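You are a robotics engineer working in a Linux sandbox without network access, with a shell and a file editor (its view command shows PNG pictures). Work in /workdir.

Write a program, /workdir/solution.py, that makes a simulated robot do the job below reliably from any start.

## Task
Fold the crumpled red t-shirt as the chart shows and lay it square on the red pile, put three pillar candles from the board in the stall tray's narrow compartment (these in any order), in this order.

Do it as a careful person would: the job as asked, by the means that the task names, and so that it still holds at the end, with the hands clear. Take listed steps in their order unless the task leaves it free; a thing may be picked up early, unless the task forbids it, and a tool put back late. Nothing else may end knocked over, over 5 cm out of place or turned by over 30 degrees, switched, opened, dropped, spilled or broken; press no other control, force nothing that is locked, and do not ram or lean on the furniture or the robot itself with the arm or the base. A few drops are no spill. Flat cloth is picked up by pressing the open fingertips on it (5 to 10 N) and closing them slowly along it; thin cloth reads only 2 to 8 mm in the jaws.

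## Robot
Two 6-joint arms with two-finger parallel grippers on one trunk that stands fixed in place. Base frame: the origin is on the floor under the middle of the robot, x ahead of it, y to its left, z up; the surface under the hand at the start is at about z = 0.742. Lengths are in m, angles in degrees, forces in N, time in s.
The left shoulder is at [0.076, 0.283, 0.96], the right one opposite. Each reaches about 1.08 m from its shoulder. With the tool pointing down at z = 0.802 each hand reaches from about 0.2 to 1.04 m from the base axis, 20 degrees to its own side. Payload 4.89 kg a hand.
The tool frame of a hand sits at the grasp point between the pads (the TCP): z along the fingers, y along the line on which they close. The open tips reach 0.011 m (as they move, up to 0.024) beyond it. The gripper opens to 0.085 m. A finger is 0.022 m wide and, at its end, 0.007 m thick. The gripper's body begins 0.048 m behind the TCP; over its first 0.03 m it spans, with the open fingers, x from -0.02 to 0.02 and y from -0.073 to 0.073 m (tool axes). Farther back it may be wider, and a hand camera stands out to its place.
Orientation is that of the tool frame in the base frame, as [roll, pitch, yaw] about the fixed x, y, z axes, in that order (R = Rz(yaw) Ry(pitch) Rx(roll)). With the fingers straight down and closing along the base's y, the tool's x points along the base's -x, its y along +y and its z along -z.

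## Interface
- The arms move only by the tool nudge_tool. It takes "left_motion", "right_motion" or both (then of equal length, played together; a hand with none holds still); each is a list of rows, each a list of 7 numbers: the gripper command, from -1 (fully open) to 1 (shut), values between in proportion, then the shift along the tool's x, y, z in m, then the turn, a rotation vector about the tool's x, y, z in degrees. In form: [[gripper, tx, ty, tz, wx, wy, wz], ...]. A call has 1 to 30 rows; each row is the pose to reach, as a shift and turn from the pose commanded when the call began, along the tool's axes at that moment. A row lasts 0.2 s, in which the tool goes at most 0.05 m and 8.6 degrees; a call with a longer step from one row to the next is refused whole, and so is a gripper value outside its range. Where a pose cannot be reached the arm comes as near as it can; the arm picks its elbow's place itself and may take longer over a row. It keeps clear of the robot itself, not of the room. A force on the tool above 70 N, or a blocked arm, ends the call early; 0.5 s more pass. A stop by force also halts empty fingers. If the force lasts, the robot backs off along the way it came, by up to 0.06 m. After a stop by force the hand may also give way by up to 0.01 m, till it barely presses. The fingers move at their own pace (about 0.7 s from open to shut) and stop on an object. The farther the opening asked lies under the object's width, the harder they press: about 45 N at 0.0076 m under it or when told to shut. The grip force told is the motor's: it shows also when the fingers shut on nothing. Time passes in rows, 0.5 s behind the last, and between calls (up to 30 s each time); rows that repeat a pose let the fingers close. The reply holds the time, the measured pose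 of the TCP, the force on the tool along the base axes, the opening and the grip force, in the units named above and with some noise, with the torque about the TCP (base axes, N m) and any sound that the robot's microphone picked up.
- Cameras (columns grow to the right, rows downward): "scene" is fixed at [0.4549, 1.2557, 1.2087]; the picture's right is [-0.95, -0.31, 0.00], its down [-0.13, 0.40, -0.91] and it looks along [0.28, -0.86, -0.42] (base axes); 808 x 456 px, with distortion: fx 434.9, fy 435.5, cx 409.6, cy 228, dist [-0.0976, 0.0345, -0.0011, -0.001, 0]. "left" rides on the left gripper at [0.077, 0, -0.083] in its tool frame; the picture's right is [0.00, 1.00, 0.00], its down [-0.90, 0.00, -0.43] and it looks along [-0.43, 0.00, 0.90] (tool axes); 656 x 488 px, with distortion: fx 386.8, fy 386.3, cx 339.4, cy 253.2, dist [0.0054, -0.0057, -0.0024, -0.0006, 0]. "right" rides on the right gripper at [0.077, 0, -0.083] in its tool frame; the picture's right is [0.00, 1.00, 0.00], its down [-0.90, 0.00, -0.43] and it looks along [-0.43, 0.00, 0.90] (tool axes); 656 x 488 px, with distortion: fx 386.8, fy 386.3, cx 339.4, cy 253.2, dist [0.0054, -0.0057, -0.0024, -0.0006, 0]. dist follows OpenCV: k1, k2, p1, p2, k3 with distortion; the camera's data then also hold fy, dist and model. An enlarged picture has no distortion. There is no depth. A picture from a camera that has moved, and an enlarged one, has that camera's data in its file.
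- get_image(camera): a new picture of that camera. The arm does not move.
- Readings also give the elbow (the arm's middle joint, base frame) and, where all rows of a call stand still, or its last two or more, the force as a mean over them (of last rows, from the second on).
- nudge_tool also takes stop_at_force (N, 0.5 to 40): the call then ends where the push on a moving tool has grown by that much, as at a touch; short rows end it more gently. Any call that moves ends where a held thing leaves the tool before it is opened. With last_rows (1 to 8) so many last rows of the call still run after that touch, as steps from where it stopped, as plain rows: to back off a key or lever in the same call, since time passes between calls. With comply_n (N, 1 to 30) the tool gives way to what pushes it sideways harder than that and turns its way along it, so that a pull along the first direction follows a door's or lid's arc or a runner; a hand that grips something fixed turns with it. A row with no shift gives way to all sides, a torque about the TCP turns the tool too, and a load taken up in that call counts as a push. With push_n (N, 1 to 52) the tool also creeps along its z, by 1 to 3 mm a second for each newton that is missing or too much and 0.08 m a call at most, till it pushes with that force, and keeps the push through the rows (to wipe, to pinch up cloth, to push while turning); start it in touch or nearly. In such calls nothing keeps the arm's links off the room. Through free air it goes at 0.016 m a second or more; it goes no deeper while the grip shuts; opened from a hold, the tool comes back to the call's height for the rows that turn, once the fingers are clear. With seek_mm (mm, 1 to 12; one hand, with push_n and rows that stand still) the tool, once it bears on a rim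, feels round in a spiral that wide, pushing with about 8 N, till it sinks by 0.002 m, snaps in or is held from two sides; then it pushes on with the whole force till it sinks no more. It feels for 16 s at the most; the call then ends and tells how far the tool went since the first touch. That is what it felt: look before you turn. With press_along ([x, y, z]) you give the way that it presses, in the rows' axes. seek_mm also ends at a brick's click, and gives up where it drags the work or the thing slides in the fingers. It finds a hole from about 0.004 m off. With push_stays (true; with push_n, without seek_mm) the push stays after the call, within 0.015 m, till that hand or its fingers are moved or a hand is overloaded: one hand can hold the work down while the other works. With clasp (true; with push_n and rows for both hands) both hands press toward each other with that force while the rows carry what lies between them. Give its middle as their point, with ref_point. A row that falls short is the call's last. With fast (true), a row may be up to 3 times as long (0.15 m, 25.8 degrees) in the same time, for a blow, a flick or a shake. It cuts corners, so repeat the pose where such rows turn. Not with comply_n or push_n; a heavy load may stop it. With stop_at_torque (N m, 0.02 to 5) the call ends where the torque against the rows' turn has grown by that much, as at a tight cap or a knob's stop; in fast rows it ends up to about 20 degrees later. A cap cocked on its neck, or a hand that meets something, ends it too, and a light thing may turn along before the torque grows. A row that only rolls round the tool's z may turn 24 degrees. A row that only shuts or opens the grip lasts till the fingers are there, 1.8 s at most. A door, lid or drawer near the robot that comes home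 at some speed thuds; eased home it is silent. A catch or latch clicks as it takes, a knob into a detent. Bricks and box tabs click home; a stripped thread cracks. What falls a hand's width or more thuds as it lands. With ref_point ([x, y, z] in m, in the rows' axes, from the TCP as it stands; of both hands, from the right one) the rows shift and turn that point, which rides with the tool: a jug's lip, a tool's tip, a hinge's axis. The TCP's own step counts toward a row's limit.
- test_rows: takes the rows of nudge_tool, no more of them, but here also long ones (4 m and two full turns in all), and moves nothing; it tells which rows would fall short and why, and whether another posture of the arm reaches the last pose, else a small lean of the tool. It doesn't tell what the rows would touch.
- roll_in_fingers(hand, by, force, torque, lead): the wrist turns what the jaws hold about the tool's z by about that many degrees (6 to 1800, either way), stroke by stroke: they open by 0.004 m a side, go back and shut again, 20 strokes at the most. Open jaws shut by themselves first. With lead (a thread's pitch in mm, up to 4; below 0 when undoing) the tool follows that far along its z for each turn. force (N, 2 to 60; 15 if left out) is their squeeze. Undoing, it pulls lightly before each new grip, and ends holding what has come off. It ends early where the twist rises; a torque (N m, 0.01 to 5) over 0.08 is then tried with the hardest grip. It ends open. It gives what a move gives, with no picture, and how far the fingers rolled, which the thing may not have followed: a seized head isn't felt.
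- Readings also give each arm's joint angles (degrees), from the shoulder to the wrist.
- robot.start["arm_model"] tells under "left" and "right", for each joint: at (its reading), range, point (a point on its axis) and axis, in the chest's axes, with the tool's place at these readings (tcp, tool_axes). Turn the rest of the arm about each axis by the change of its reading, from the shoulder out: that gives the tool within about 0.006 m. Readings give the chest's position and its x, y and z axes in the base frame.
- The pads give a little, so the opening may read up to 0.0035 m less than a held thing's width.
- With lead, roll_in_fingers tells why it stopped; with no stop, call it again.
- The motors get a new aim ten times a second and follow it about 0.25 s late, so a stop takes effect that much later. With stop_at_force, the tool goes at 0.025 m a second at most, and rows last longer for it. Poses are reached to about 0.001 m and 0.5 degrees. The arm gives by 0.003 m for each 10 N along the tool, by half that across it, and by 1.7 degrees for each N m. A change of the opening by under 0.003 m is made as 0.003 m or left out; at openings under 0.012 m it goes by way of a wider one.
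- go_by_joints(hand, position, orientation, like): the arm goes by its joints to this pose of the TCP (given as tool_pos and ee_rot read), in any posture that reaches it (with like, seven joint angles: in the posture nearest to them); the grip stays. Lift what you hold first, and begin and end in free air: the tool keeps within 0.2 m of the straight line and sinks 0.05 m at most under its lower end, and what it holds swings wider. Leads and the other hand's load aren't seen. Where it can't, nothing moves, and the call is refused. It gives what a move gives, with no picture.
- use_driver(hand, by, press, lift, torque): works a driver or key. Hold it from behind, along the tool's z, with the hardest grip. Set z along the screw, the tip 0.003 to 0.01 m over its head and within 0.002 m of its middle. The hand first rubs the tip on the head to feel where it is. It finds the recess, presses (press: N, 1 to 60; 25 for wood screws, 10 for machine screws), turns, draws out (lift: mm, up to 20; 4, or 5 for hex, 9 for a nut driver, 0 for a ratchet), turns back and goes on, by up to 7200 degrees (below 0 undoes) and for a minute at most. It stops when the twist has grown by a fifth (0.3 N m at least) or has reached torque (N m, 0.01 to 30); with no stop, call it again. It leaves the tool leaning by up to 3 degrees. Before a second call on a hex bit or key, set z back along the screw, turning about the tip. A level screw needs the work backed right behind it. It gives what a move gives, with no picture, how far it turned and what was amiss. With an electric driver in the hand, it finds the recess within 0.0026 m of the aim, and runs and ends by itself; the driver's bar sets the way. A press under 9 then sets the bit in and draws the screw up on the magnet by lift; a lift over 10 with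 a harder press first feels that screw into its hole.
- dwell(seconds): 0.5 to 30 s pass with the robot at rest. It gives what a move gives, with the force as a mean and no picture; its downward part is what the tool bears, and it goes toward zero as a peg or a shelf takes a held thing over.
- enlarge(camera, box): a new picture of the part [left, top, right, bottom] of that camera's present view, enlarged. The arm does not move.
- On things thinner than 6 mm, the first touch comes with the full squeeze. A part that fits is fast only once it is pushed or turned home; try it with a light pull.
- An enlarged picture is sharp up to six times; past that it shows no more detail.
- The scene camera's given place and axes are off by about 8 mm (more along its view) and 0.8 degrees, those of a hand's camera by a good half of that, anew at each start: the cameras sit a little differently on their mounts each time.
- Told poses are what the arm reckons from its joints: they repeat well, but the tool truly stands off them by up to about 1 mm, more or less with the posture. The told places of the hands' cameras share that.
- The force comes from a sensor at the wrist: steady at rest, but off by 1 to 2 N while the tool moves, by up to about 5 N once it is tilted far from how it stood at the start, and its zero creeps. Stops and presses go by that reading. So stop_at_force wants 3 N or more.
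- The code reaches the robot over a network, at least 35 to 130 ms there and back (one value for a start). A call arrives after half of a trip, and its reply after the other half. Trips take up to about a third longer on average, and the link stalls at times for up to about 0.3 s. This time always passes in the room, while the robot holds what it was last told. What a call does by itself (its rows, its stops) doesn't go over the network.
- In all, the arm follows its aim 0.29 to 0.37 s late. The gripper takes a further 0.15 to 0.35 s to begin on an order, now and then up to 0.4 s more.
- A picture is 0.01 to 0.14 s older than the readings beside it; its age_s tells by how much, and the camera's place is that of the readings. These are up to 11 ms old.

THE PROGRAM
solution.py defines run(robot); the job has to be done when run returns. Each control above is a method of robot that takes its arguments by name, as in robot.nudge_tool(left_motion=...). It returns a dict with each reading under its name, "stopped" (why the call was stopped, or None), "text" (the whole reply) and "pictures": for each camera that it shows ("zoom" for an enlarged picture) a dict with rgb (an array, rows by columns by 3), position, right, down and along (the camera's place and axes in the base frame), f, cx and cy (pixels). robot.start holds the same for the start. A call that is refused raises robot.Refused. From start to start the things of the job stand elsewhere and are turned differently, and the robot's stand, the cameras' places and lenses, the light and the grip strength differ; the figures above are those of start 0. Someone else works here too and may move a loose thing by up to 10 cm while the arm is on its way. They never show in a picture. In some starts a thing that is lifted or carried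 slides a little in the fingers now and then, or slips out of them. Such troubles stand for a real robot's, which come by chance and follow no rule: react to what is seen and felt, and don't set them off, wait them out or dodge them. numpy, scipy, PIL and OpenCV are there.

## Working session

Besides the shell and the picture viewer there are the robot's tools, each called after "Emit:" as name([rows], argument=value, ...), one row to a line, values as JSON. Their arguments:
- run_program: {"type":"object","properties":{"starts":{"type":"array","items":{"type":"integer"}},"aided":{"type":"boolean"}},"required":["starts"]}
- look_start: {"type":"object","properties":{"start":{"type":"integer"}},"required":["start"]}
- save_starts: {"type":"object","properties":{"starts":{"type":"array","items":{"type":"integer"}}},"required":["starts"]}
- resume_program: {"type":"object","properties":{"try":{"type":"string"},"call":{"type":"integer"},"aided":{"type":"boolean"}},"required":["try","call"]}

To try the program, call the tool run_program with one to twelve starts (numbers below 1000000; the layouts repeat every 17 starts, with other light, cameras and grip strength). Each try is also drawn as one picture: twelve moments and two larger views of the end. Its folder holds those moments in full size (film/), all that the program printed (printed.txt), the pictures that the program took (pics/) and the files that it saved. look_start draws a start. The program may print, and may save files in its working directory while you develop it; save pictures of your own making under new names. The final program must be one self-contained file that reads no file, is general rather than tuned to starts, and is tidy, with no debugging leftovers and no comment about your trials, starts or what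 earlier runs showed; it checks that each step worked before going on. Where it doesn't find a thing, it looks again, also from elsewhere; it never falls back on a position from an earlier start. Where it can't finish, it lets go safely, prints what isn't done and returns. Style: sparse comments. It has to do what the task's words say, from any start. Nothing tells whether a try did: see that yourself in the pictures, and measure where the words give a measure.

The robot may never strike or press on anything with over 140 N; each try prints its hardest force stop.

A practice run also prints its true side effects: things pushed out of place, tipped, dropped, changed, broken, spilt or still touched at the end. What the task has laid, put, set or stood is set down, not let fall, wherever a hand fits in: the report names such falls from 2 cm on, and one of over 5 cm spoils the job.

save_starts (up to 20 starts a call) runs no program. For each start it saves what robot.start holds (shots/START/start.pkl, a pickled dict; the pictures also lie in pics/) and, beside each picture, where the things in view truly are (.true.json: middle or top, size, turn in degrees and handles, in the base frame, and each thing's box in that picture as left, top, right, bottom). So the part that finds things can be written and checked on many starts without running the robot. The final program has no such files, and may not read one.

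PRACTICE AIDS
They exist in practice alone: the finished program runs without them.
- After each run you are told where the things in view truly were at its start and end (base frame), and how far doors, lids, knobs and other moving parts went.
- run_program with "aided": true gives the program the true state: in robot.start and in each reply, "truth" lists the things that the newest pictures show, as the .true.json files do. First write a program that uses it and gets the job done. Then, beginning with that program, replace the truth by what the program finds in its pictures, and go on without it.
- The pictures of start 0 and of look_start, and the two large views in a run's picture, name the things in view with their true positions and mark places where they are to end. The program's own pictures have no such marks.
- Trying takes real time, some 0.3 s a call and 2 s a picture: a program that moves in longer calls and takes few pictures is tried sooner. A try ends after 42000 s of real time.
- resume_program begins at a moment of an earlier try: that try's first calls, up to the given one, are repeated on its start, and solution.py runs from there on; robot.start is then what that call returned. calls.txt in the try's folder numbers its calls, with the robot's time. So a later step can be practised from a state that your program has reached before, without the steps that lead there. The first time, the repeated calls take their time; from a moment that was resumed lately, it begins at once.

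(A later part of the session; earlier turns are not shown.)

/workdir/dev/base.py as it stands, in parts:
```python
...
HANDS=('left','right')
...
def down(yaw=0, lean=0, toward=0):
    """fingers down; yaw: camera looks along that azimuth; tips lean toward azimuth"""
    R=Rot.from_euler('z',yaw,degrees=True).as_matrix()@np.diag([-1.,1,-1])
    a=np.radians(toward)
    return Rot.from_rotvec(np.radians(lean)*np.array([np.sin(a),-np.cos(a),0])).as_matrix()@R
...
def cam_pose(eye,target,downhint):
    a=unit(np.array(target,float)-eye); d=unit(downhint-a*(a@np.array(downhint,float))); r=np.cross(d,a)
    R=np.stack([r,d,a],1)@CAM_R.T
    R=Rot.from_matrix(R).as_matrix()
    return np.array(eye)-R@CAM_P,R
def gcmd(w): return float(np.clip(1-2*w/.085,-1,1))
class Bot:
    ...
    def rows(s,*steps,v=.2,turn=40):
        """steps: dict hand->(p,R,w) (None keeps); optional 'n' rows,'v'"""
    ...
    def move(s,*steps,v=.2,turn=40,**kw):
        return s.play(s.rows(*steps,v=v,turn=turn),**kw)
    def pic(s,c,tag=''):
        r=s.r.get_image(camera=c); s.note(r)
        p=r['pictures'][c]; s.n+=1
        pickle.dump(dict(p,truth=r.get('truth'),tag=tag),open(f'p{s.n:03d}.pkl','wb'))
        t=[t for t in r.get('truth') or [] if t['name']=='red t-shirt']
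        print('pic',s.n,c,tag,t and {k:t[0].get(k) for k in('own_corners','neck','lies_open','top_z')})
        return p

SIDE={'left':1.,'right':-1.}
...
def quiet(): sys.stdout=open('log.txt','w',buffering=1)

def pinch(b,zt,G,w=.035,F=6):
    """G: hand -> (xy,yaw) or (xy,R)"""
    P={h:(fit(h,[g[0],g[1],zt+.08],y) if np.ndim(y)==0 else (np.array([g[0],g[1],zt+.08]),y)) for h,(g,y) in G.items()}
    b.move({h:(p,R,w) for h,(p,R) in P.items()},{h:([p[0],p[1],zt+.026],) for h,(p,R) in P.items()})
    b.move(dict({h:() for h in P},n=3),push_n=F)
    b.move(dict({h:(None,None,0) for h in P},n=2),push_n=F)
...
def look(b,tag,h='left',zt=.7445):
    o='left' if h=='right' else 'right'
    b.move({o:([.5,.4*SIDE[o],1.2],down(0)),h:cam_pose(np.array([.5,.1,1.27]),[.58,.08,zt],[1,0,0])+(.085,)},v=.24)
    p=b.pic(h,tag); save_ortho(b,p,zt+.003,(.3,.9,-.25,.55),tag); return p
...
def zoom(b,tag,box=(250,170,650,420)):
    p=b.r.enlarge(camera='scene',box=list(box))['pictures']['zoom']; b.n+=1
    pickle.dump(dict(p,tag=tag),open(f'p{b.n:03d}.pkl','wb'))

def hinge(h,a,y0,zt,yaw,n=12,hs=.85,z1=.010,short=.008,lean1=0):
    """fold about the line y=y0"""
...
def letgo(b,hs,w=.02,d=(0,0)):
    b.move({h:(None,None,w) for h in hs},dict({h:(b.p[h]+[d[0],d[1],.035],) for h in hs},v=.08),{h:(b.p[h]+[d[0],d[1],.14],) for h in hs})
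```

Emit:
resume_program(try="023_start37", call=127, aided=true)

```text
start 37: the program ran to its end; ended at 245 s after 12 calls; force stops 0; side effects: none; picture: runs/024_start37/film.png
truly, at the start (base frame, m): red t-shirt middle [0.814, -0.25, 0.771], its own corners (two of the hem, then the upper outer ends) [[0.799, -0.33, 0.75], [0.701, -0.188, 0.75], [0.83, -0.183, 0.749], [0.83, -0.269, 0.749]], the middle of its top edge [0.832, -0.18, 0.75], 19% lying open; pillar candle middle [0.458, -0.192, 0.791], turned 88.0 degrees; stall tray's narrow compartment top [0.419, 0.458, 0.75], turned -89.0 degrees; pillar candle middle [0.53, -0.194, 0.791], turned 88.0 degrees; pillar candle middle [0.386, -0.19, 0.791], turned 88.0 degrees; folding chart middle [0.972, 0.158, 0.877], turned -77.0 degrees; plastic tray middle [0.796, -0.266, 0.762], turned -82.0 degrees; folded red t-shirt middle [0.594, 0.46, 0.781], turned -89.0 degrees; board middle [0.468, -0.192, 0.749], turned 88.0 degrees
truly, at the end (base frame, m): red t-shirt middle [0.621, 0.467, 0.808], its own corners (two of the hem, then the upper outer ends) [[0.696, 0.425, 0.802], [0.673, 0.517, 0.8], [0.639, 0.48, 0.798], [0.756, 0.38, 0.766]], the middle of its top edge [0.727, 0.463, 0.772], 27% lying open; pillar candle middle [0.458, -0.192, 0.791], turned 88.0 degrees; stall tray's narrow compartment top [0.419, 0.458, 0.75], turned -89.0 degrees; pillar candle middle [0.53, -0.194, 0.791], turned 88.0 degrees; pillar candle middle [0.386, -0.19, 0.791], turned 88.0 degrees; folded red t-shirt middle [0.594, 0.46, 0.781], turned -89.0 degrees; folded red t-shirt middle [0.602, 0.463, 0.761], turned -90.0 degrees; stall tray middle [0.563, 0.46, 0.755], turned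 -89.0 degrees; plastic tray middle [0.796, -0.266, 0.762], turned -82.0 degrees; board middle [0.468, -0.192, 0.749], turned 88.0 degrees
```

```bash
cd /workdir && ASP=.75 python3 dev/sheet.py 024 3 530 && cut -c1-360 runs/024_start37/log.txt
```

```text
[move] t=235.1 real=32 stop=None l: p=[0.7794, 0.4606, 1.0848] F=[0.55, -0.26, -0.79] w=0.0043 g=25.4 []
[move] t=237.1 real=58 stop=None l: p=[0.6599, 0.4608, 0.9938] F=[0.4, -0.8, -0.8] w=0.0043 g=25.0 []
[move] t=238.7 real=79 stop=None l: p=[0.5808, 0.4596, 0.9042] F=[0.9, -1.7, 0.0] w=0.0043 g=24.8 []
[move] t=240.2 real=107 stop=None l: p=[0.4946, 0.4601, 0.825] F=[2.1, -2.4, 0.9] w=0.0043 g=25.0 ["left hand out of reach, approached as far as the arm can: row 4 (row 4: the arm would meet the robot's body; short by 0.007 m and 1.0 degrees)"]
[move] t=242.0 real=143 stop=None l: p=[0.4944, 0.46, 0.8251] F=[0.9, -2.7, 0.9] w=0.04 g=0.0 ["left hand out of reach, approached as far as the arm can: row 2 (row 2: the arm would meet the robot's body; short by 0.013 m and 0.0 degrees)"]
[move] t=245.2 real=170 stop=None l: p=[0.5345, 0.46, 1.0372] F=[1.1, -2.3, -0.5] w=0.0853 g=0.0 []
pic 6 left top {'own_corners': [[0.696, 0.425, 0.802], [0.673, 0.517, 0.8], [0.639, 0.48, 0.798], [0.756, 0.38, 0.766]], 'neck': [0.727, 0.463, 0.772], 'lies_open': 0.27, 'top_z': 0.845}
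```

View /tmp/a.png

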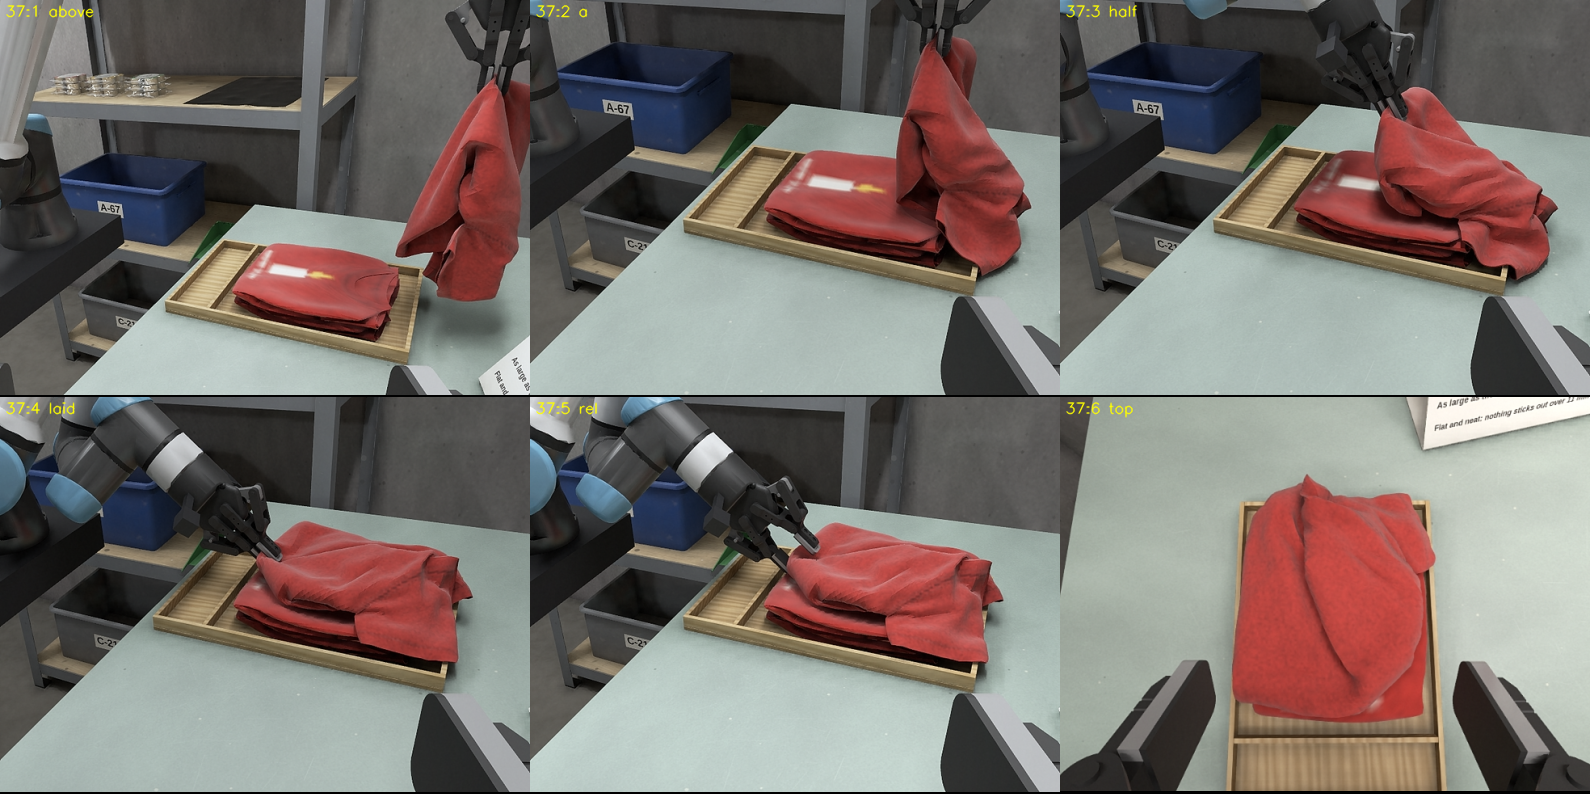

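```bash
cd /workdir && cat >> dev/base.py <<'E'

def ok(b,*steps):
    tr=b.rows(*steps,v=2,turn=400)
    r=b.r.test_rows(**{h+'_motion':[[gcmd(w),*map(float,b.R[h].T@(p-b.p[h])),*map(float,Rot.from_matrix(b.R[h].T@R).as_rotvec(degrees=True))] for p,R,w in t] for h,t in tr.items()})
    print(r['text'][:300]); return not any('short' in k for k in r)
def tilt(h,lean,splay=0):
    return Rot.from_euler('y',-lean,degrees=True).as_matrix()@down(-90*SIDE[h],splay,-90*SIDE[h])
def tips(x,yc,z,half,lean,w=None,splay=6,**kw):
    d={}
    for h in HANDS:
        R=tilt(h,lean,splay); d[h]=(np.array([x,yc+SIDE[h]*half,z])-.024*R[:,2],R,w)
    return dict(d,**kw)
E
cat > solution.py <<'E'
import sys,os; sys.path.insert(0,'/workdir/dev')
from base import *
def run(robot):
    quiet()
    b=Bot(robot); zt=.7445
    B=(240,170,530,340); L='left'
    b.move({L:([.42,0.135,1.0],down(0),.08)},{L:([.42,.135,zt+.024],)})
    b.move({L:(),'n':2},push_n=3)
    b.move({L:([.42-.055,.135,b.p[L][2]],),'v':.1},{L:([.42-.055,.135,zt+.1],)})
    xe=.345; yc=.137; half=.075
    b.move(tips(.38,yc,zt+.15,.15,20,.06))
    for lean in (45,40,35,30,25,20):
        st=[tips(xe-.03,yc,zt+.035,half,lean),tips(xe-.016,yc,zt+.004,half,lean),tips(xe-.003,yc,zt+.004,half,lean)]
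        if ok(b,*st): break
    print('lean',lean)
    b.move(*st); b.move({h:(None,None,0) for h in HANDS}); zoom(b,'shut',B)
    xt=.825-.055-.03
    x0=(xe+xt)/2; r=x0-xe; st=[]
    for k in range(1,19):
        t=k/18; th=np.pi*t
        st.append(tips(x0-r*np.cos(th),yc-.018*t,zt+.004+r*.75*np.sin(th)+.02*t,half,lean*(1-t)-25*t))
    b.move(*st[:9]); zoom(b,'mid',B)
    b.move(*st[9:]); zoom(b,'over',B)
    letgo(b,HANDS,d=(.04,0))
    b.move({'right':([.5,-.4,1.2],down(0))}); zoom(b,'rel',B)
    look(b,'side')
E
```

```text
(no output)
```

Emit:
resume_program(try="019_start37", call=88, aided=true)

```text
start 37: the program ran to its end; ended at 204 s after 22 calls; force stops 0; side effects: none; picture: runs/025_start37/film.png
truly, at the start (base frame, m): red t-shirt middle [0.814, -0.25, 0.771], its own corners (two of the hem, then the upper outer ends) [[0.799, -0.33, 0.75], [0.701, -0.188, 0.75], [0.83, -0.183, 0.749], [0.83, -0.269, 0.749]], the middle of its top edge [0.832, -0.18, 0.75], 19% lying open; pillar candle middle [0.458, -0.192, 0.791], turned 88.0 degrees; stall tray's narrow compartment top [0.419, 0.458, 0.75], turned -89.0 degrees; pillar candle middle [0.53, -0.194, 0.791], turned 88.0 degrees; pillar candle middle [0.386, -0.19, 0.791], turned 88.0 degrees; folding chart middle [0.972, 0.158, 0.877], turned -77.0 degrees; plastic tray middle [0.796, -0.266, 0.762], turned -82.0 degrees; folded red t-shirt middle [0.594, 0.46, 0.781], turned -89.0 degrees; board middle [0.468, -0.192, 0.749], turned 88.0 degrees
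truly, at the end (base frame, m): red t-shirt middle [0.613, 0.127, 0.753], its own corners (two of the hem, then the upper outer ends) [[0.364, 0.165, 0.753], [0.402, 0.05, 0.758], [0.714, 0.099, 0.775], [0.724, 0.249, 0.752]], the middle of its top edge [0.811, 0.117, 0.746], 50% lying open; pillar candle middle [0.458, -0.192, 0.791], turned 88.0 degrees; stall tray's narrow compartment top [0.419, 0.458, 0.75], turned -89.0 degrees; pillar candle middle [0.53, -0.194, 0.791], turned 88.0 degrees; pillar candle middle [0.386, -0.19, 0.791], turned 88.0 degrees
```

```bash
cd /workdir && python3 dev/sheet.py 025 2 720 2 3 4 6 && cut -c1-360 runs/025_start37/log.txt; tail -1 runs/025_start37/calls.txt
```

```text
[move] t=180.6 real=6 stop=None l: p=[0.4199, 0.135, 0.7686] F=[0.2, -0.1, 0.4] w=0.0799 g=0.0 []
[move] t=181.7 real=16 stop=None l: p=[0.42, 0.1349, 0.7665] F=[0.18, -0.36, 0.4] w=0.0799 g=0.1 []
[move] t=183.4 real=34 stop=None l: p=[0.3645, 0.1359, 0.8447] F=[0.1, 0.1, -0.7] w=0.0799 g=0.1 []
[move] t=186.8 real=40 stop=None l: p=[0.3726, 0.2896, 0.9158] F=[0.3, -1.5, -0.5] w=0.0601 g=0.2 r: p=[0.3717, -0.0159, 0.916] F=[-0.2, -0.6, 0.1] w=0.0605 g=0.0 []
left hand would fall short: row 1, 2, 3 (row 1: the arm would meet the robot's body; short by 0.133 m and 21.0 degrees; another posture of the arm reaches the last pose)
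left hand would fall short: row 1, 2, 3 (row 1: the arm would meet the robot's body; short by 0.129 m and 16.0 degrees; another posture of the arm reaches the last pose)
left hand would fall short: row 1, 2, 3 (row 1: the arm would meet the robot's body; short by 0.123 m and 12.0 degrees; another posture of the arm reaches the last pose)
left hand would fall short: row 1, 2, 3 (row 1: the arm would meet the robot's body; short by 0.116 m and 8.0 degrees; another posture of the arm reaches the last pose)
left hand would fall short: row 1, 2, 3 (row 1: the arm would meet the robot's body; short by 0.108 m and 4.0 degrees; no clear posture reaches the last pose from here; it does with the tool turned by [1.0, 15.0, -1.0] degrees about the base axes)
left hand would fall short: row 1, 2, 3 (row 1: the arm would meet the robot's body; short by 0.092 m and 0.0 degrees; no clear posture reaches the last pose from here; it does with the tool turned by [1.0, 15.0, -1.0] degrees about the base axes)
lean 20
[move] t=188.3 real=42 stop=None l: p=[0.3467, 0.2606, 0.8718] F=[0.5, -1.3, -0.4] w=0.0601 g=0.1 r: p=[0.3399, 0.0214, 0.8584] F=[-0.6, -0.4, 0.4] w=0.0605 g=0.1 ["left hand out of reach, approached as far as the arm can: row 2 (row 2: the arm would meet the robot's body; short by 0.017 m and 0.0 degrees)"]
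[move] t=190.0 real=44 stop=None l: p=[0.3465, 0.2605, 0.8719] F=[0.62, -1.44, -0.54] w=0.0 g=20.8 r: p=[0.3398, 0.0214, 0.8584] F=[-0.58, -0.55, 0.31] w=0.0 g=19.9 []
[move] t=191.0 real=45 stop=None l: p=[0.3465, 0.2604, 0.8719] F=[0.6, -1.3, -0.4] w=0.0 g=20.1 r: p=[0.3406, 0.0341, 0.8381] F=[-0.4, -1.1, 0.1] w=0.0 g=20.1 ["left hand out of reach, approached as far as the arm can: row 1 (row 1: the arm would meet the robot's body; short by 0.029 m and 1.0 degrees)"]
[move] t=195.0 real=56 stop=None l: p=[0.7499, 0.1965, 0.7897] F=[0.6, 0.5, 0.3] w=0.0 g=19.9 r: p=[0.7497, 0.0413, 0.7896] F=[0.5, -0.7, 0.1] w=0.0 g=20.2 []
[move] t=196.8 real=76 stop=None l: p=[0.7701, 0.1965, 0.8074] F=[0.5, 0.4, 0.0] w=0.0202 g=0.1 r: p=[0.7632, 0.04, 0.802] F=[0.3, -0.8, 0.1] w=0.0202 g=0.0 ['right hand out of reach, approached as far as the arm can: row 3 (row 3: joint 3 at its end (1 is at the shoulder); short by 0.008 m and 0.0 degrees)']
[move] t=201.1 real=83 stop=None r: p=[0.4982, -0.4001, 1.1991] F=[-0.7, -0.3, -0.6] w=0.0202 g=0.1 []
[move] t=204.2 real=86 stop=None l: p=[0.549, 0.0952, 1.1672] F=[0.3, -0.2, 0.1] w=0.0853 g=0.0 r: p=[0.5004, -0.3994, 1.1999] F=[0.0, -0.7, -0.2] w=0.0202 g=0.0 []
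pic 5 left side {'own_corners': [[0.364, 0.165, 0.753], [0.402, 0.05, 0.758], [0.714, 0.099, 0.775], [0.724, 0.249, 0.752]], 'neck': [0.811, 0.117, 0.746], 'lies_open': 0.5, 'top_z': 0.779}
110 204.3 s get_image
```

View /tmp/a.png

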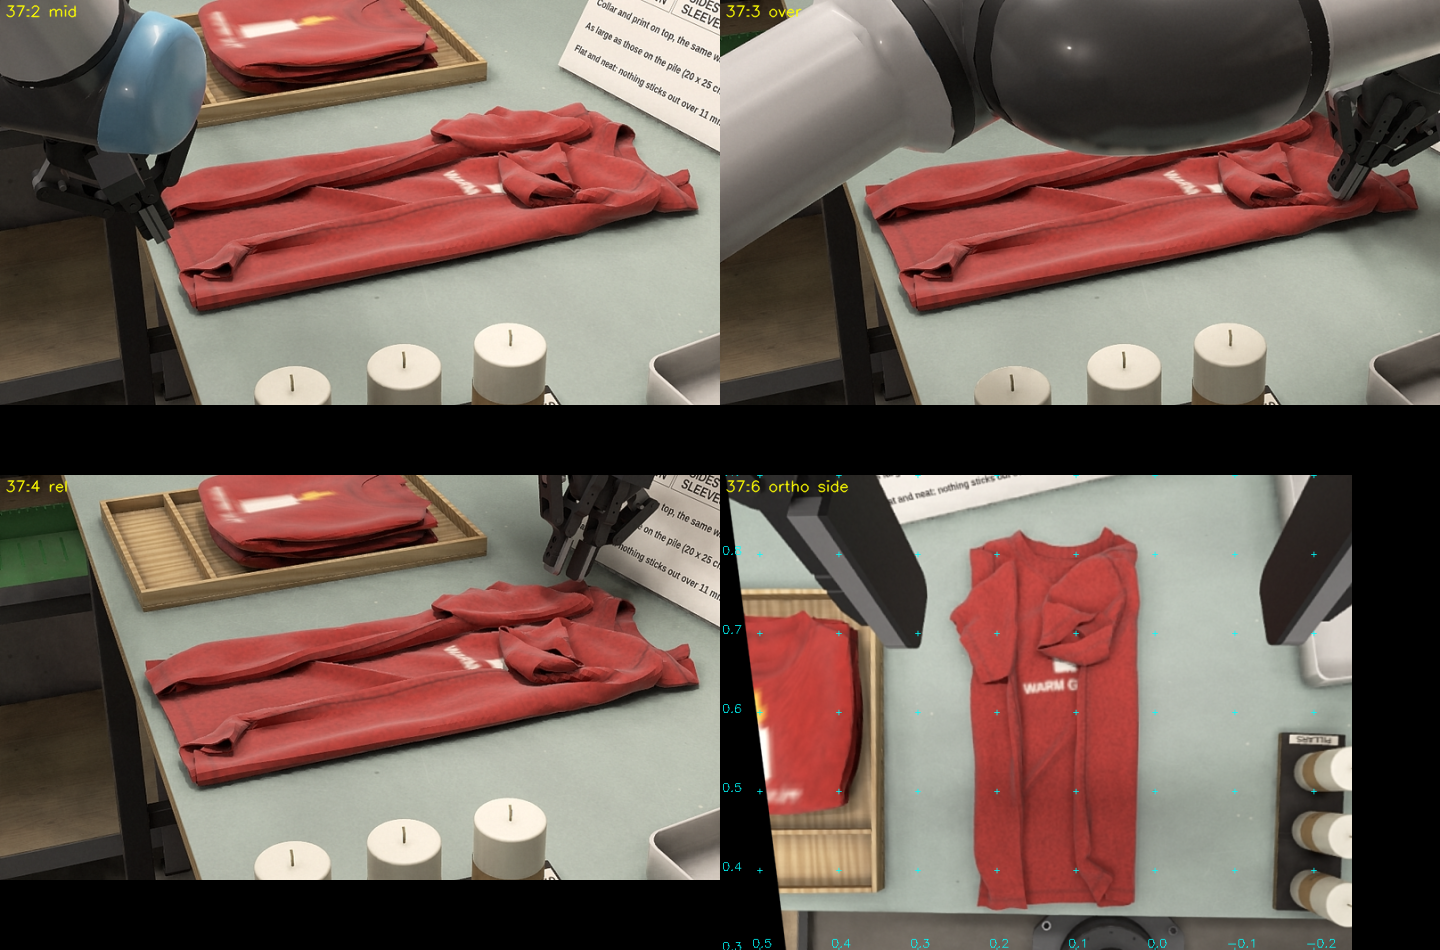

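```bash
cd /workdir && cat > solution.py <<'E'
import sys,os; sys.path.insert(0,'/workdir/dev')
from base import *
def run(robot):
    quiet()
    b=Bot(robot); zt=.7445
    B=(270,170,560,340); L='left'
    pinch(b,zt,{L:([.735,.238],0)},w=.022,F=3)
    zoom(b,'sleeve',B)
    b.move(*hinge(L,[.735,.238],.178,zt+.012,0)); letgo(b,[L],d=(0,-.03)); zoom(b,'sleeve',B)
    G={'left':([.372+.025,.208],-90),'right':([.364+.025,.066],90)}
    b.move({'right':([.41,.0,1.0],down(90)),'left':([.41,0.3,1.0],down(-90))})
    pinch(b,zt,{h:(g,down(y,5,y)) for h,(g,y) in G.items()},w=.038)
    zoom(b,'pinch',B)
    x0=.60; st=[]
    for k in range(1,19):
        t=k/18; th=np.pi*t; d={}
        for h,(g,y) in G.items():
            r=x0-g[0]
            d[h]=([x0-r*np.cos(th)-.012*t,g[1]-.012*t,zt+.024+r*.8*np.sin(th)+.022*t],)
        st.append(d)
    b.move(*st[:9]); zoom(b,'mid',B)
    b.move(*st[9:]); zoom(b,'over',B)
    b.move({h:(None,None,.014) for h in HANDS},dict({h:(b.p[h]+[.04,0,.008],) for h in HANDS},v=.08),{h:(b.p[h]+[.04,0,.14],) for h in HANDS})
    b.move({'right':([.5,-.4,1.2],)}); zoom(b,'rel',B)
    look(b,'side')
E
```

```text
(no output)
```

Emit:
resume_program(try="019_start37", call=88, aided=true)

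```text
start 37: the program ran to its end; ended at 221 s after 21 calls; force stops 0; side effects: none; picture: runs/026_start37/film.png
truly, at the start (base frame, m): red t-shirt middle [0.814, -0.25, 0.771], its own corners (two of the hem, then the upper outer ends) [[0.799, -0.33, 0.75], [0.701, -0.188, 0.75], [0.83, -0.183, 0.749], [0.83, -0.269, 0.749]], the middle of its top edge [0.832, -0.18, 0.75], 19% lying open; pillar candle middle [0.458, -0.192, 0.791], turned 88.0 degrees; stall tray's narrow compartment top [0.419, 0.458, 0.75], turned -89.0 degrees; pillar candle middle [0.53, -0.194, 0.791], turned 88.0 degrees; pillar candle middle [0.386, -0.19, 0.791], turned 88.0 degrees; folding chart middle [0.972, 0.158, 0.877], turned -77.0 degrees; plastic tray middle [0.796, -0.266, 0.762], turned -82.0 degrees; folded red t-shirt middle [0.594, 0.46, 0.781], turned -89.0 degrees; board middle [0.468, -0.192, 0.749], turned 88.0 degrees
truly, at the end (base frame, m): red t-shirt middle [0.711, 0.122, 0.76], its own corners (two of the hem, then the upper outer ends) [[0.83, 0.148, 0.776], [0.82, 0.065, 0.757], [0.714, 0.093, 0.766], [0.726, 0.144, 0.769]], the middle of its top edge [0.809, 0.1, 0.746], 26% lying open; pillar candle middle [0.458, -0.192, 0.791], turned 88.0 degrees; stall tray's narrow compartment top [0.419, 0.458, 0.75], turned -89.0 degrees; pillar candle middle [0.53, -0.194, 0.791], turned 88.0 degrees; pillar candle middle [0.386, -0.19, 0.791], turned 88.0 degrees
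```

```bash
cd /workdir && python3 dev/sheet.py 026 2 720 1 2 4 5 6 8 && cut -c1-360 runs/026_start37/log.txt; tail -1 runs/026_start37/calls.txt
```

```text
[move] t=180.8 real=5 stop=None l: p=[0.7346, 0.2391, 0.7718] F=[-1.0, -0.6, 3.7] w=0.0216 g=0.0 []
[move] t=182.1 real=13 stop=None l: p=[0.7346, 0.2392, 0.7718] F=[-0.8, -0.34, 3.28] w=0.0216 g=0.2 []
[move] t=188.0 real=62 stop=None l: p=[0.7346, 0.2391, 0.7711] F=[-0.01, -0.54, 2.88] w=0.0029 g=2.1 []
[move] t=191.2 real=83 stop=None l: p=[0.7343, 0.1257, 0.7886] F=[0.0, -0.2, 0.1] w=0.0022 g=24.9 []
[move] t=193.7 real=96 stop=None l: p=[0.7348, 0.0961, 0.9286] F=[0.1, -0.3, -0.8] w=0.0202 g=0.1 []
[move] t=197.7 real=99 stop=None l: p=[0.41, 0.2994, 0.9996] F=[0.2, -0.6, 0.1] w=0.0202 g=0.1 r: p=[0.4114, -0.0007, 0.9989] F=[-0.4, -0.8, 0.2] w=0.0205 g=0.1 []
[move] t=199.8 real=104 stop=None l: p=[0.3966, 0.2088, 0.7712] F=[0.4, -0.3, 3.0] w=0.0382 g=0.1 r: p=[0.3885, 0.0658, 0.773] F=[-0.5, -1.5, 8.0] w=0.0389 g=0.4 []
[move] t=201.1 real=120 stop=None l: p=[0.3966, 0.2088, 0.7708] F=[0.13, -0.39, 4.6] w=0.0382 g=0.7 r: p=[0.3883, 0.0657, 0.7732] F=[0.05, -0.78, 6.42] w=0.0389 g=0.8 []
[move] t=203.6 real=157 stop=None l: p=[0.3973, 0.2086, 0.7726] F=[1.11, -1.1, 6.75] w=0.005 g=16.2 r: p=[0.3885, 0.0656, 0.775] F=[1.09, -1.72, 6.09] w=0.0043 g=24.9 []
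[move] t=207.1 real=202 stop=None l: p=[0.594, 0.2032, 0.9384] F=[0.1, -0.5, -0.5] w=0.0043 g=14.6 r: p=[0.5936, 0.0621, 0.9451] F=[0.4, -0.8, -0.1] w=0.004 g=24.9 []
[move] t=209.6 real=239 stop=None l: p=[0.7909, 0.1954, 0.7905] F=[0.2, -1.1, 0.3] w=0.0043 g=14.7 r: p=[0.7994, 0.0552, 0.7913] F=[-0.2, -0.1, 0.7] w=0.004 g=24.8 []
[move] t=212.8 real=272 stop=None l: p=[0.8308, 0.196, 0.9292] F=[0.4, -0.8, -0.8] w=0.0144 g=0.1 r: p=[0.8387, 0.0552, 0.9298] F=[-0.5, -0.8, -0.1] w=0.014 g=0.1 []
[move] t=217.7 real=275 stop=None r: p=[0.5043, -0.4008, 1.2028] F=[-0.5, -0.9, 0.0] w=0.014 g=0.1 []
[move] t=220.8 real=277 stop=None l: p=[0.5516, 0.0966, 1.1699] F=[0.8, 0.4, 0.0] w=0.0853 g=0.1 r: p=[0.5001, -0.3995, 1.2] F=[-0.5, -0.8, -0.3] w=0.014 g=0.0 []
pic 7 left side {'own_corners': [[0.83, 0.148, 0.776], [0.82, 0.065, 0.757], [0.714, 0.093, 0.766], [0.726, 0.144, 0.769]], 'neck': [0.809, 0.1, 0.746], 'lies_open': 0.26, 'top_z': 0.792}
109 220.9 s get_image
```

View /tmp/a.png

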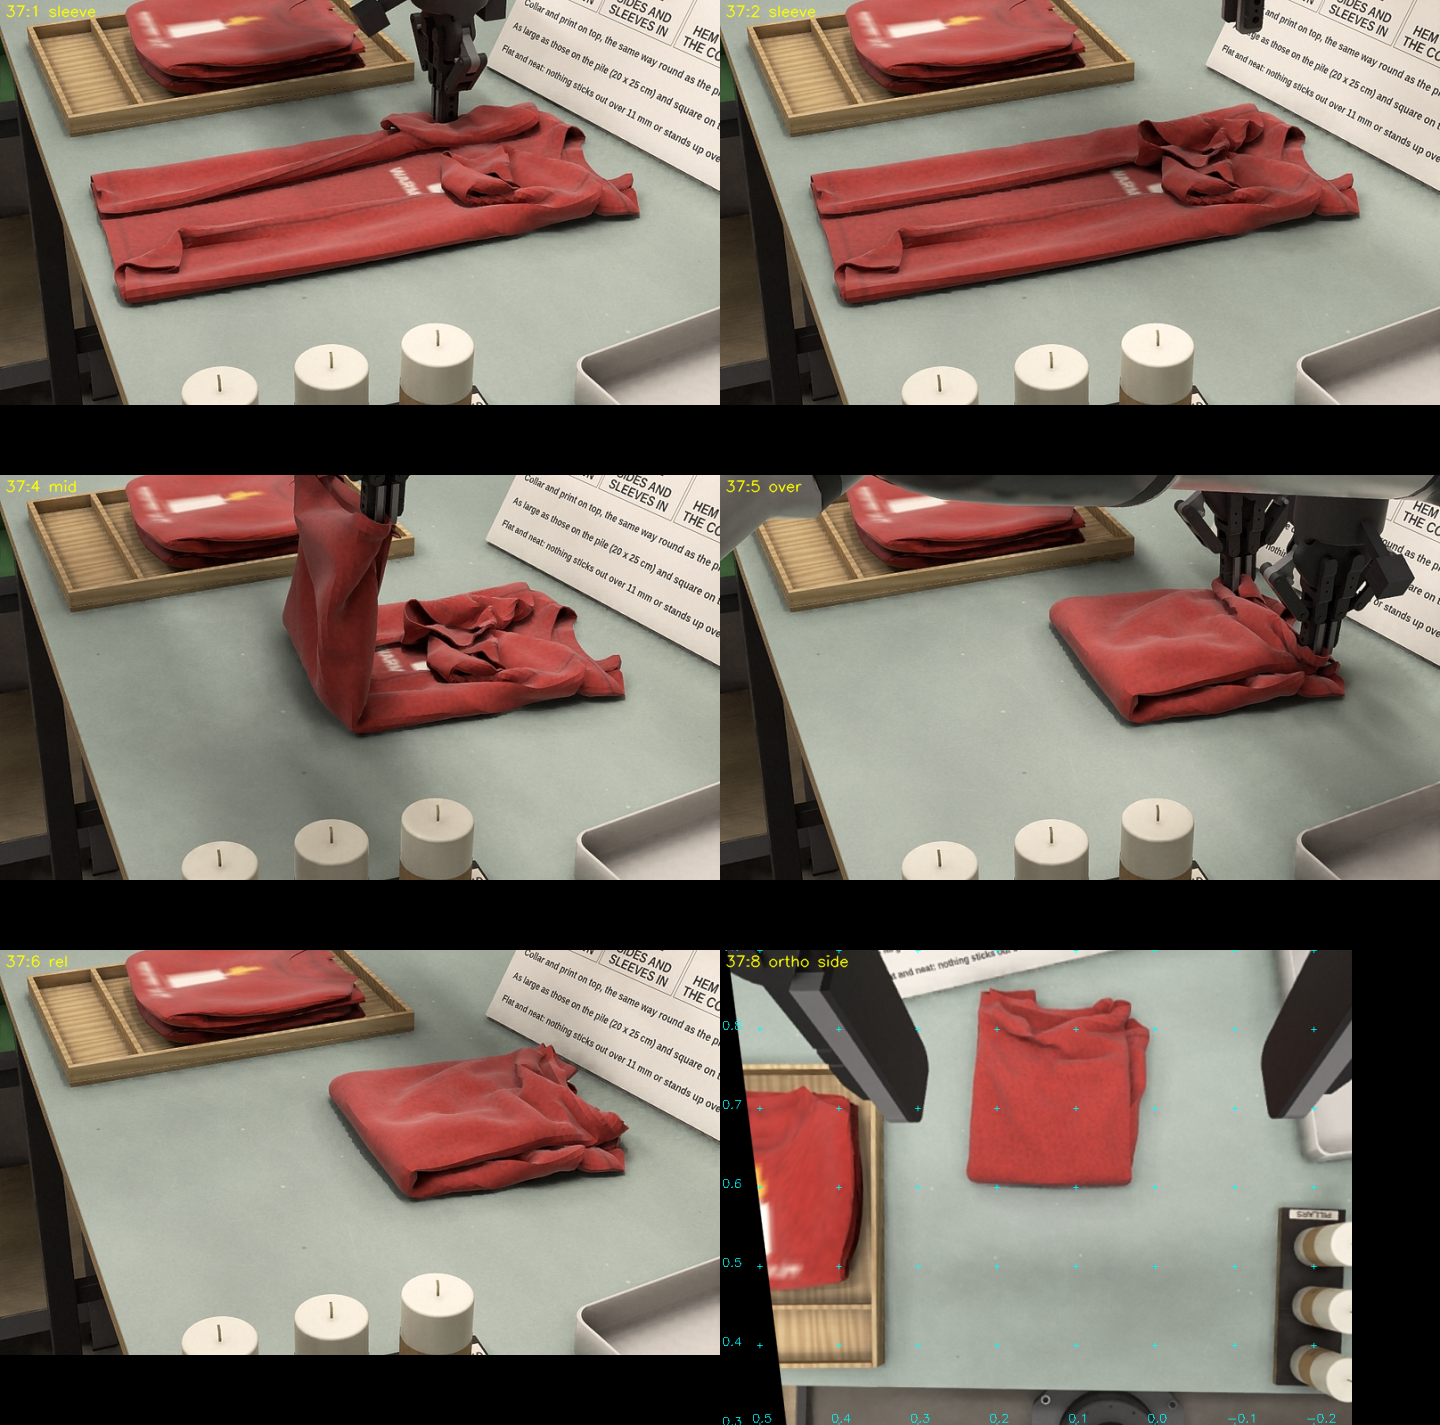

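```bash
cd /workdir && cat > solution.py <<'E'
import sys,os; sys.path.insert(0,'/workdir/dev')
from base import *
def run(robot):
    quiet()
    b=Bot(robot); zt=.7445
    B=(270,170,560,340); L='left'
    b.move({L:([.69,0.125,1.0],down(-90),.075)},{L:([.69,.125,zt+.024],)})
    b.move({L:(),'n':4},push_n=5); zoom(b,'press',B)
    z=b.p[L][2]
    b.move({L:([.6,.11,z],down(0))},v=.1,turn=35); zoom(b,'90',B)
    b.move({L:([.55,.1,z],down(90))},v=.1,turn=35); zoom(b,'180',B)
    b.move({L:(b.p[L]+[0,0,.15],)}); zoom(b,'up',B)
    look(b,'turned')
E
```

```text
(no output)
```

Emit:
resume_program(try="026_start37", call=109, aided=true)

```text
start 37: the program ran to its end; ended at 238 s after 11 calls; force stops 0; side effects: none; picture: runs/027_start37/film.png
truly, at the start (base frame, m): red t-shirt middle [0.814, -0.25, 0.771], its own corners (two of the hem, then the upper outer ends) [[0.799, -0.33, 0.75], [0.701, -0.188, 0.75], [0.83, -0.183, 0.749], [0.83, -0.269, 0.749]], the middle of its top edge [0.832, -0.18, 0.75], 19% lying open; pillar candle middle [0.458, -0.192, 0.791], turned 88.0 degrees; stall tray's narrow compartment top [0.419, 0.458, 0.75], turned -89.0 degrees; pillar candle middle [0.53, -0.194, 0.791], turned 88.0 degrees; pillar candle middle [0.386, -0.19, 0.791], turned 88.0 degrees; folding chart middle [0.972, 0.158, 0.877], turned -77.0 degrees; plastic tray middle [0.796, -0.266, 0.762], turned -82.0 degrees; folded red t-shirt middle [0.594, 0.46, 0.781], turned -89.0 degrees; board middle [0.468, -0.192, 0.749], turned 88.0 degrees
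truly, at the end (base frame, m): red t-shirt middle [0.531, 0.106, 0.758], its own corners (two of the hem, then the upper outer ends) [[0.405, 0.115, 0.764], [0.441, 0.186, 0.757], [0.535, 0.133, 0.763], [0.512, 0.083, 0.759]], the middle of its top edge [0.442, 0.153, 0.746], 26% lying open; pillar candle middle [0.458, -0.192, 0.791], turned 88.0 degrees; stall tray's narrow compartment top [0.419, 0.458, 0.75], turned -89.0 degrees; pillar candle middle [0.53, -0.194, 0.791], turned 88.0 degrees; pillar candle middle [0.386, -0.19, 0.791], turned 88.0 degrees
```

```bash
cd /workdir && python3 dev/sheet.py 027 2 720 1 2 4 6 && cut -c1-360 runs/027_start37/log.txt; tail -1 runs/027_start37/calls.txt
```

```text
[move] t=225.2 real=6 stop=None l: p=[0.6902, 0.1247, 0.7691] F=[0.4, -1.2, 1.6] w=0.0752 g=0.6 []
[move] t=226.7 real=21 stop=None l: p=[0.6903, 0.1243, 0.767] F=[0.11, -1.07, 2.54] w=0.0756 g=0.8 []
[move] t=230.2 real=62 stop=None l: p=[0.5995, 0.11, 0.7671] F=[1.5, 0.1, 2.7] w=0.0756 g=0.8 []
[move] t=233.5 real=101 stop=None l: p=[0.55, 0.0998, 0.7671] F=[0.8, 0.0, 1.5] w=0.0752 g=0.8 []
[move] t=235.1 real=116 stop=None l: p=[0.5497, 0.1002, 0.9163] F=[-0.1, -0.6, -0.6] w=0.0752 g=0.0 []
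[move] t=238.3 real=119 stop=None l: p=[0.5491, 0.0972, 1.1687] F=[0.3, -0.2, -0.4] w=0.0853 g=0.0 r: p=[0.5, -0.4003, 1.1997] F=[-0.2, -0.3, 0.0] w=0.014 g=0.1 []
pic 5 left turned {'own_corners': [[0.405, 0.115, 0.764], [0.441, 0.186, 0.757], [0.535, 0.133, 0.763], [0.512, 0.083, 0.759]], 'neck': [0.442, 0.153, 0.746], 'lies_open': 0.26, 'top_z': 0.791}
120 238.3 s get_image
```

View /tmp/a.png

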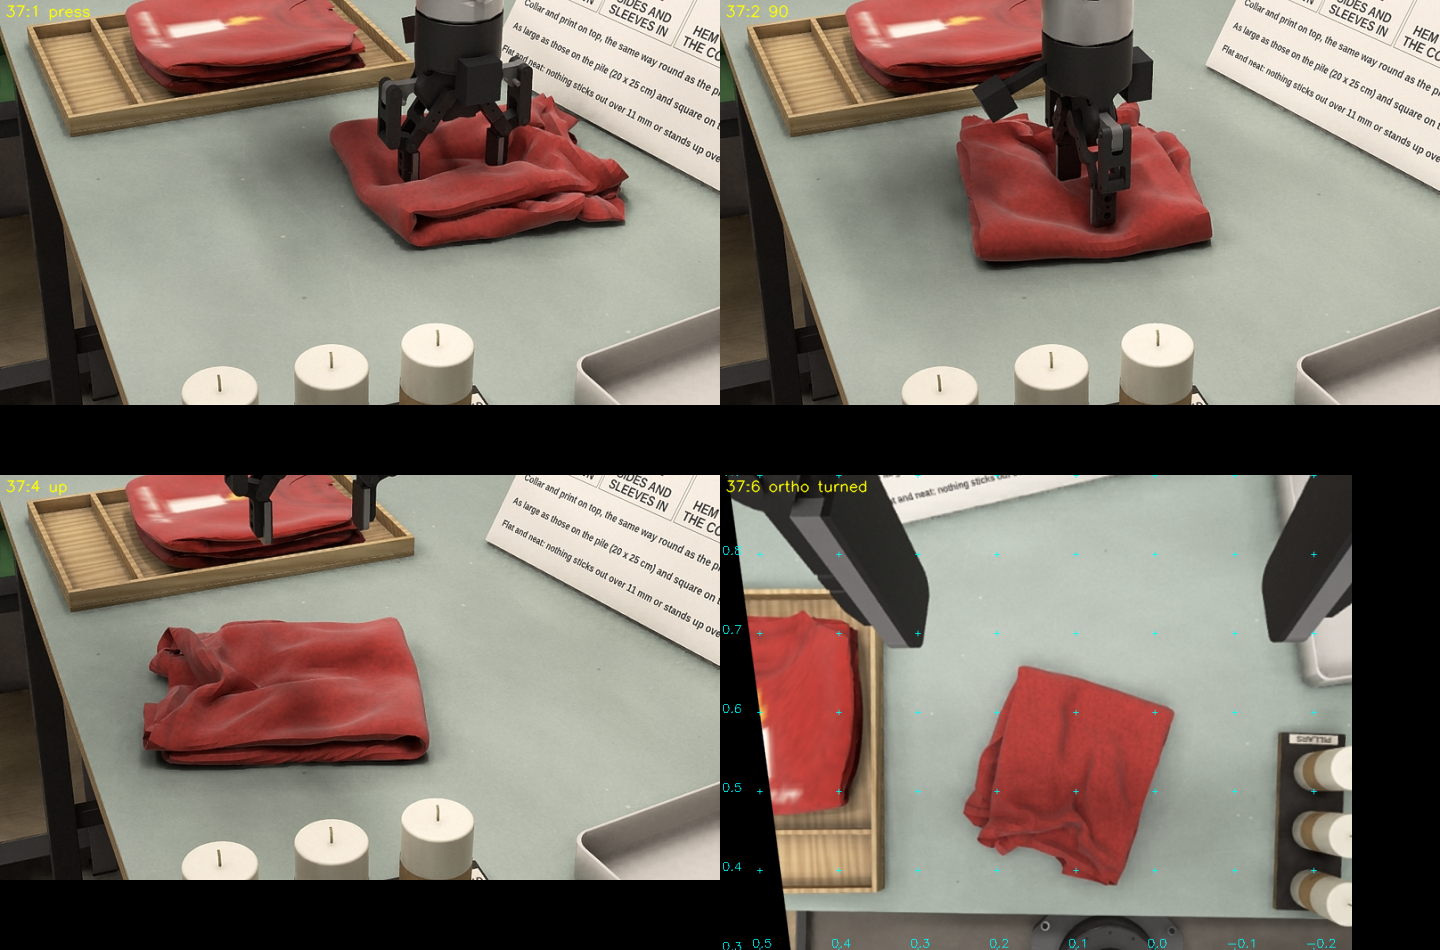

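```bash
cd /workdir && cat > solution.py <<'E'
import sys,os; sys.path.insert(0,'/workdir/dev')
from base import *
def run(robot):
    quiet()
    b=Bot(robot); zt=.7445
    B=(220,60,520,300); L='left'
    G={'left':([.478,.197],-90-17),'right':([.432,.056],90-17)}
    b.move({'right':([.41,.0,1.0],down(90)),'left':([.41,0.3,1.0],down(-90))})
    pinch(b,zt,{h:(g,down(y,5,y)) for h,(g,y) in G.items()},w=.05,F=7)
    zoom(b,'pinch',(270,170,560,340))
    half=np.linalg.norm(np.subtract(G['left'][0],G['right'][0]))/2+.001
    def both(x,y,z,a=0,**kw):
        v=np.array([-np.sin(np.radians(a)),np.cos(np.radians(a)),0]); d={}
        for h in HANDS:
            p=np.array([x,y,zt+.024+z])+SIDE[h]*half*v; yaw=a-90*SIDE[h]
            d[h]=(p,down(yaw,5,yaw)) if h=='left' or y<.3 else (p,down(yaw,45,70))
        return dict(d,**kw)
    b.move(both(.49,.115,.13,-17),both(.56,.1,.24,-17),both(.52,.15,.31,0),{'n':2}); zoom(b,'hang',B)
    b.move(both(.47,.46,.30),{'n':2}); zoom(b,'above',B)
    b.move(both(.47,.46,.255),both(.57,.46,.2)); zoom(b,'half',B)
    b.move(both(.645,.46,.13),both(.675,.46,.062)); zoom(b,'laid',(250,140,450,260))
    b.move({h:(None,None,.02) for h in HANDS},dict({h:(b.p[h]+[.04,0,.015],) for h in HANDS},v=.08),{h:(b.p[h]+[.04,0,.14],) for h in HANDS})
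    b.move({'right':([.5,-.4,1.2],down(0))}); zoom(b,'rel',(250,140,450,260))
    b.move({'left':cam_pose(np.array([.55,.46,1.15]),[.62,.46,zt],[-1,0,0])+(.085,)})
    b.pic('left','top')
E
```

```text
(no output)
```

Emit:
resume_program(try="027_start37", call=120, aided=true)

```text
start 37: the program ran to its end; ended at 269 s after 18 calls; force stops 0; side effects: none; picture: runs/028_start37/film.png
truly, at the start (base frame, m): red t-shirt middle [0.814, -0.25, 0.771], its own corners (two of the hem, then the upper outer ends) [[0.799, -0.33, 0.75], [0.701, -0.188, 0.75], [0.83, -0.183, 0.749], [0.83, -0.269, 0.749]], the middle of its top edge [0.832, -0.18, 0.75], 19% lying open; pillar candle middle [0.458, -0.192, 0.791], turned 88.0 degrees; stall tray's narrow compartment top [0.419, 0.458, 0.75], turned -89.0 degrees; pillar candle middle [0.53, -0.194, 0.791], turned 88.0 degrees; pillar candle middle [0.386, -0.19, 0.791], turned 88.0 degrees; folding chart middle [0.972, 0.158, 0.877], turned -77.0 degrees; plastic tray middle [0.796, -0.266, 0.762], turned -82.0 degrees; folded red t-shirt middle [0.594, 0.46, 0.781], turned -89.0 degrees; board middle [0.468, -0.192, 0.749], turned 88.0 degrees
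truly, at the end (base frame, m): red t-shirt middle [0.647, 0.47, 0.81], its own corners (two of the hem, then the upper outer ends) [[0.791, 0.465, 0.782], [0.738, 0.529, 0.807], [0.629, 0.492, 0.816], [0.658, 0.458, 0.812]], the middle of its top edge [0.667, 0.499, 0.828], 22% lying open; pillar candle middle [0.458, -0.192, 0.791], turned 88.0 degrees; stall tray's narrow compartment top [0.419, 0.458, 0.75], turned -89.0 degrees; pillar candle middle [0.53, -0.194, 0.791], turned 88.0 degrees; pillar candle middle [0.386, -0.19, 0.791], turned 88.0 degrees; folded red t-shirt middle [0.594, 0.46, 0.781], turned -89.0 degrees; folded red t-shirt middle [0.602, 0.463, 0.761], turned -90.0 degrees; stall tray middle [0.563, 0.46, 0.755], turned -89.0 degrees
```

```bash
cd /workdir && ASP=.75 python3 dev/sheet.py 028 3 530 && cut -c1-360 runs/028_start37/log.txt; tail -1 runs/028_start37/calls.txt
```

```text
[move] t=241.6 real=2 stop=None l: p=[0.4098, 0.3011, 1.0007] F=[0.4, -0.7, 0.5] w=0.0853 g=0.0 r: p=[0.4116, 0.0009, 1.0001] F=[-0.5, -1.0, 0.4] w=0.014 g=0.0 []
[move] t=243.9 real=9 stop=None l: p=[0.4793, 0.1964, 0.7726] F=[0.7, -0.3, 5.9] w=0.0504 g=0.7 r: p=[0.4328, 0.0554, 0.7732] F=[-1.0, -2.6, 7.6] w=0.0508 g=1.2 []
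[move] t=245.2 real=25 stop=None l: p=[0.4789, 0.1965, 0.7725] F=[0.9, -0.66, 5.85] w=0.0504 g=1.1 r: p=[0.4329, 0.0554, 0.7732] F=[-0.65, -2.31, 7.2] w=0.0508 g=1.5 []
[move] t=248.1 real=68 stop=None l: p=[0.48, 0.1966, 0.7758] F=[1.01, -0.81, 8.26] w=0.0079 g=21.1 r: p=[0.4323, 0.0553, 0.7771] F=[-0.78, -0.2, 7.41] w=0.0079 g=21.9 []
[move] t=251.6 real=115 stop=None l: p=[0.5202, 0.225, 1.0758] F=[0.12, -0.43, -0.5] w=0.0076 g=20.1 r: p=[0.5209, 0.0747, 1.0754] F=[-0.18, -0.66, -0.16] w=0.0076 g=19.5 []
[move] t=254.4 real=153 stop=None l: p=[0.4679, 0.5348, 1.0688] F=[0.25, -0.11, -0.47] w=0.0076 g=20.1 r: p=[0.4686, 0.3857, 1.0683] F=[0.79, -0.86, 0.37] w=0.0076 g=19.6 []
[move] t=256.5 real=188 stop=None l: p=[0.5697, 0.5354, 0.9685] F=[0.5, -0.7, -0.2] w=0.0076 g=20.9 r: p=[0.5707, 0.3849, 0.9682] F=[0.9, -1.2, -0.2] w=0.0076 g=19.5 []
[move] t=258.3 real=216 stop=None l: p=[0.6751, 0.5344, 0.8309] F=[1.0, -1.2, 1.2] w=0.0076 g=20.1 r: p=[0.6746, 0.384, 0.8321] F=[0.7, -0.7, 2.6] w=0.0072 g=19.2 []
[move] t=261.2 real=254 stop=None l: p=[0.7153, 0.5349, 0.9698] F=[-0.1, -0.6, -0.2] w=0.0194 g=0.0 r: p=[0.7147, 0.3847, 0.9714] F=[0.4, -1.6, 0.5] w=0.0205 g=0.2 []
[move] t=266.4 real=264 stop=None r: p=[0.5004, -0.4007, 1.1959] F=[-0.2, 0.1, 0.0] w=0.0205 g=0.0 []
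[move] t=269.1 real=267 stop=None l: p=[0.5872, 0.4806, 1.0185] F=[0.6, -1.7, -0.1] w=0.085 g=0.1 ['left hand out of reach, approached as far as the arm can: row 10 (row 10: joint 6 at its end (1 is at the shoulder); short by 0.012 m and 6.0 degrees)']
pic 7 left top {'own_corners': [[0.791, 0.465, 0.782], [0.738, 0.529, 0.807], [0.629, 0.492, 0.816], [0.658, 0.458, 0.812]], 'neck': [0.667, 0.499, 0.828], 'lies_open': 0.22, 'top_z': 0.862}
138 269.2 s get_image
```

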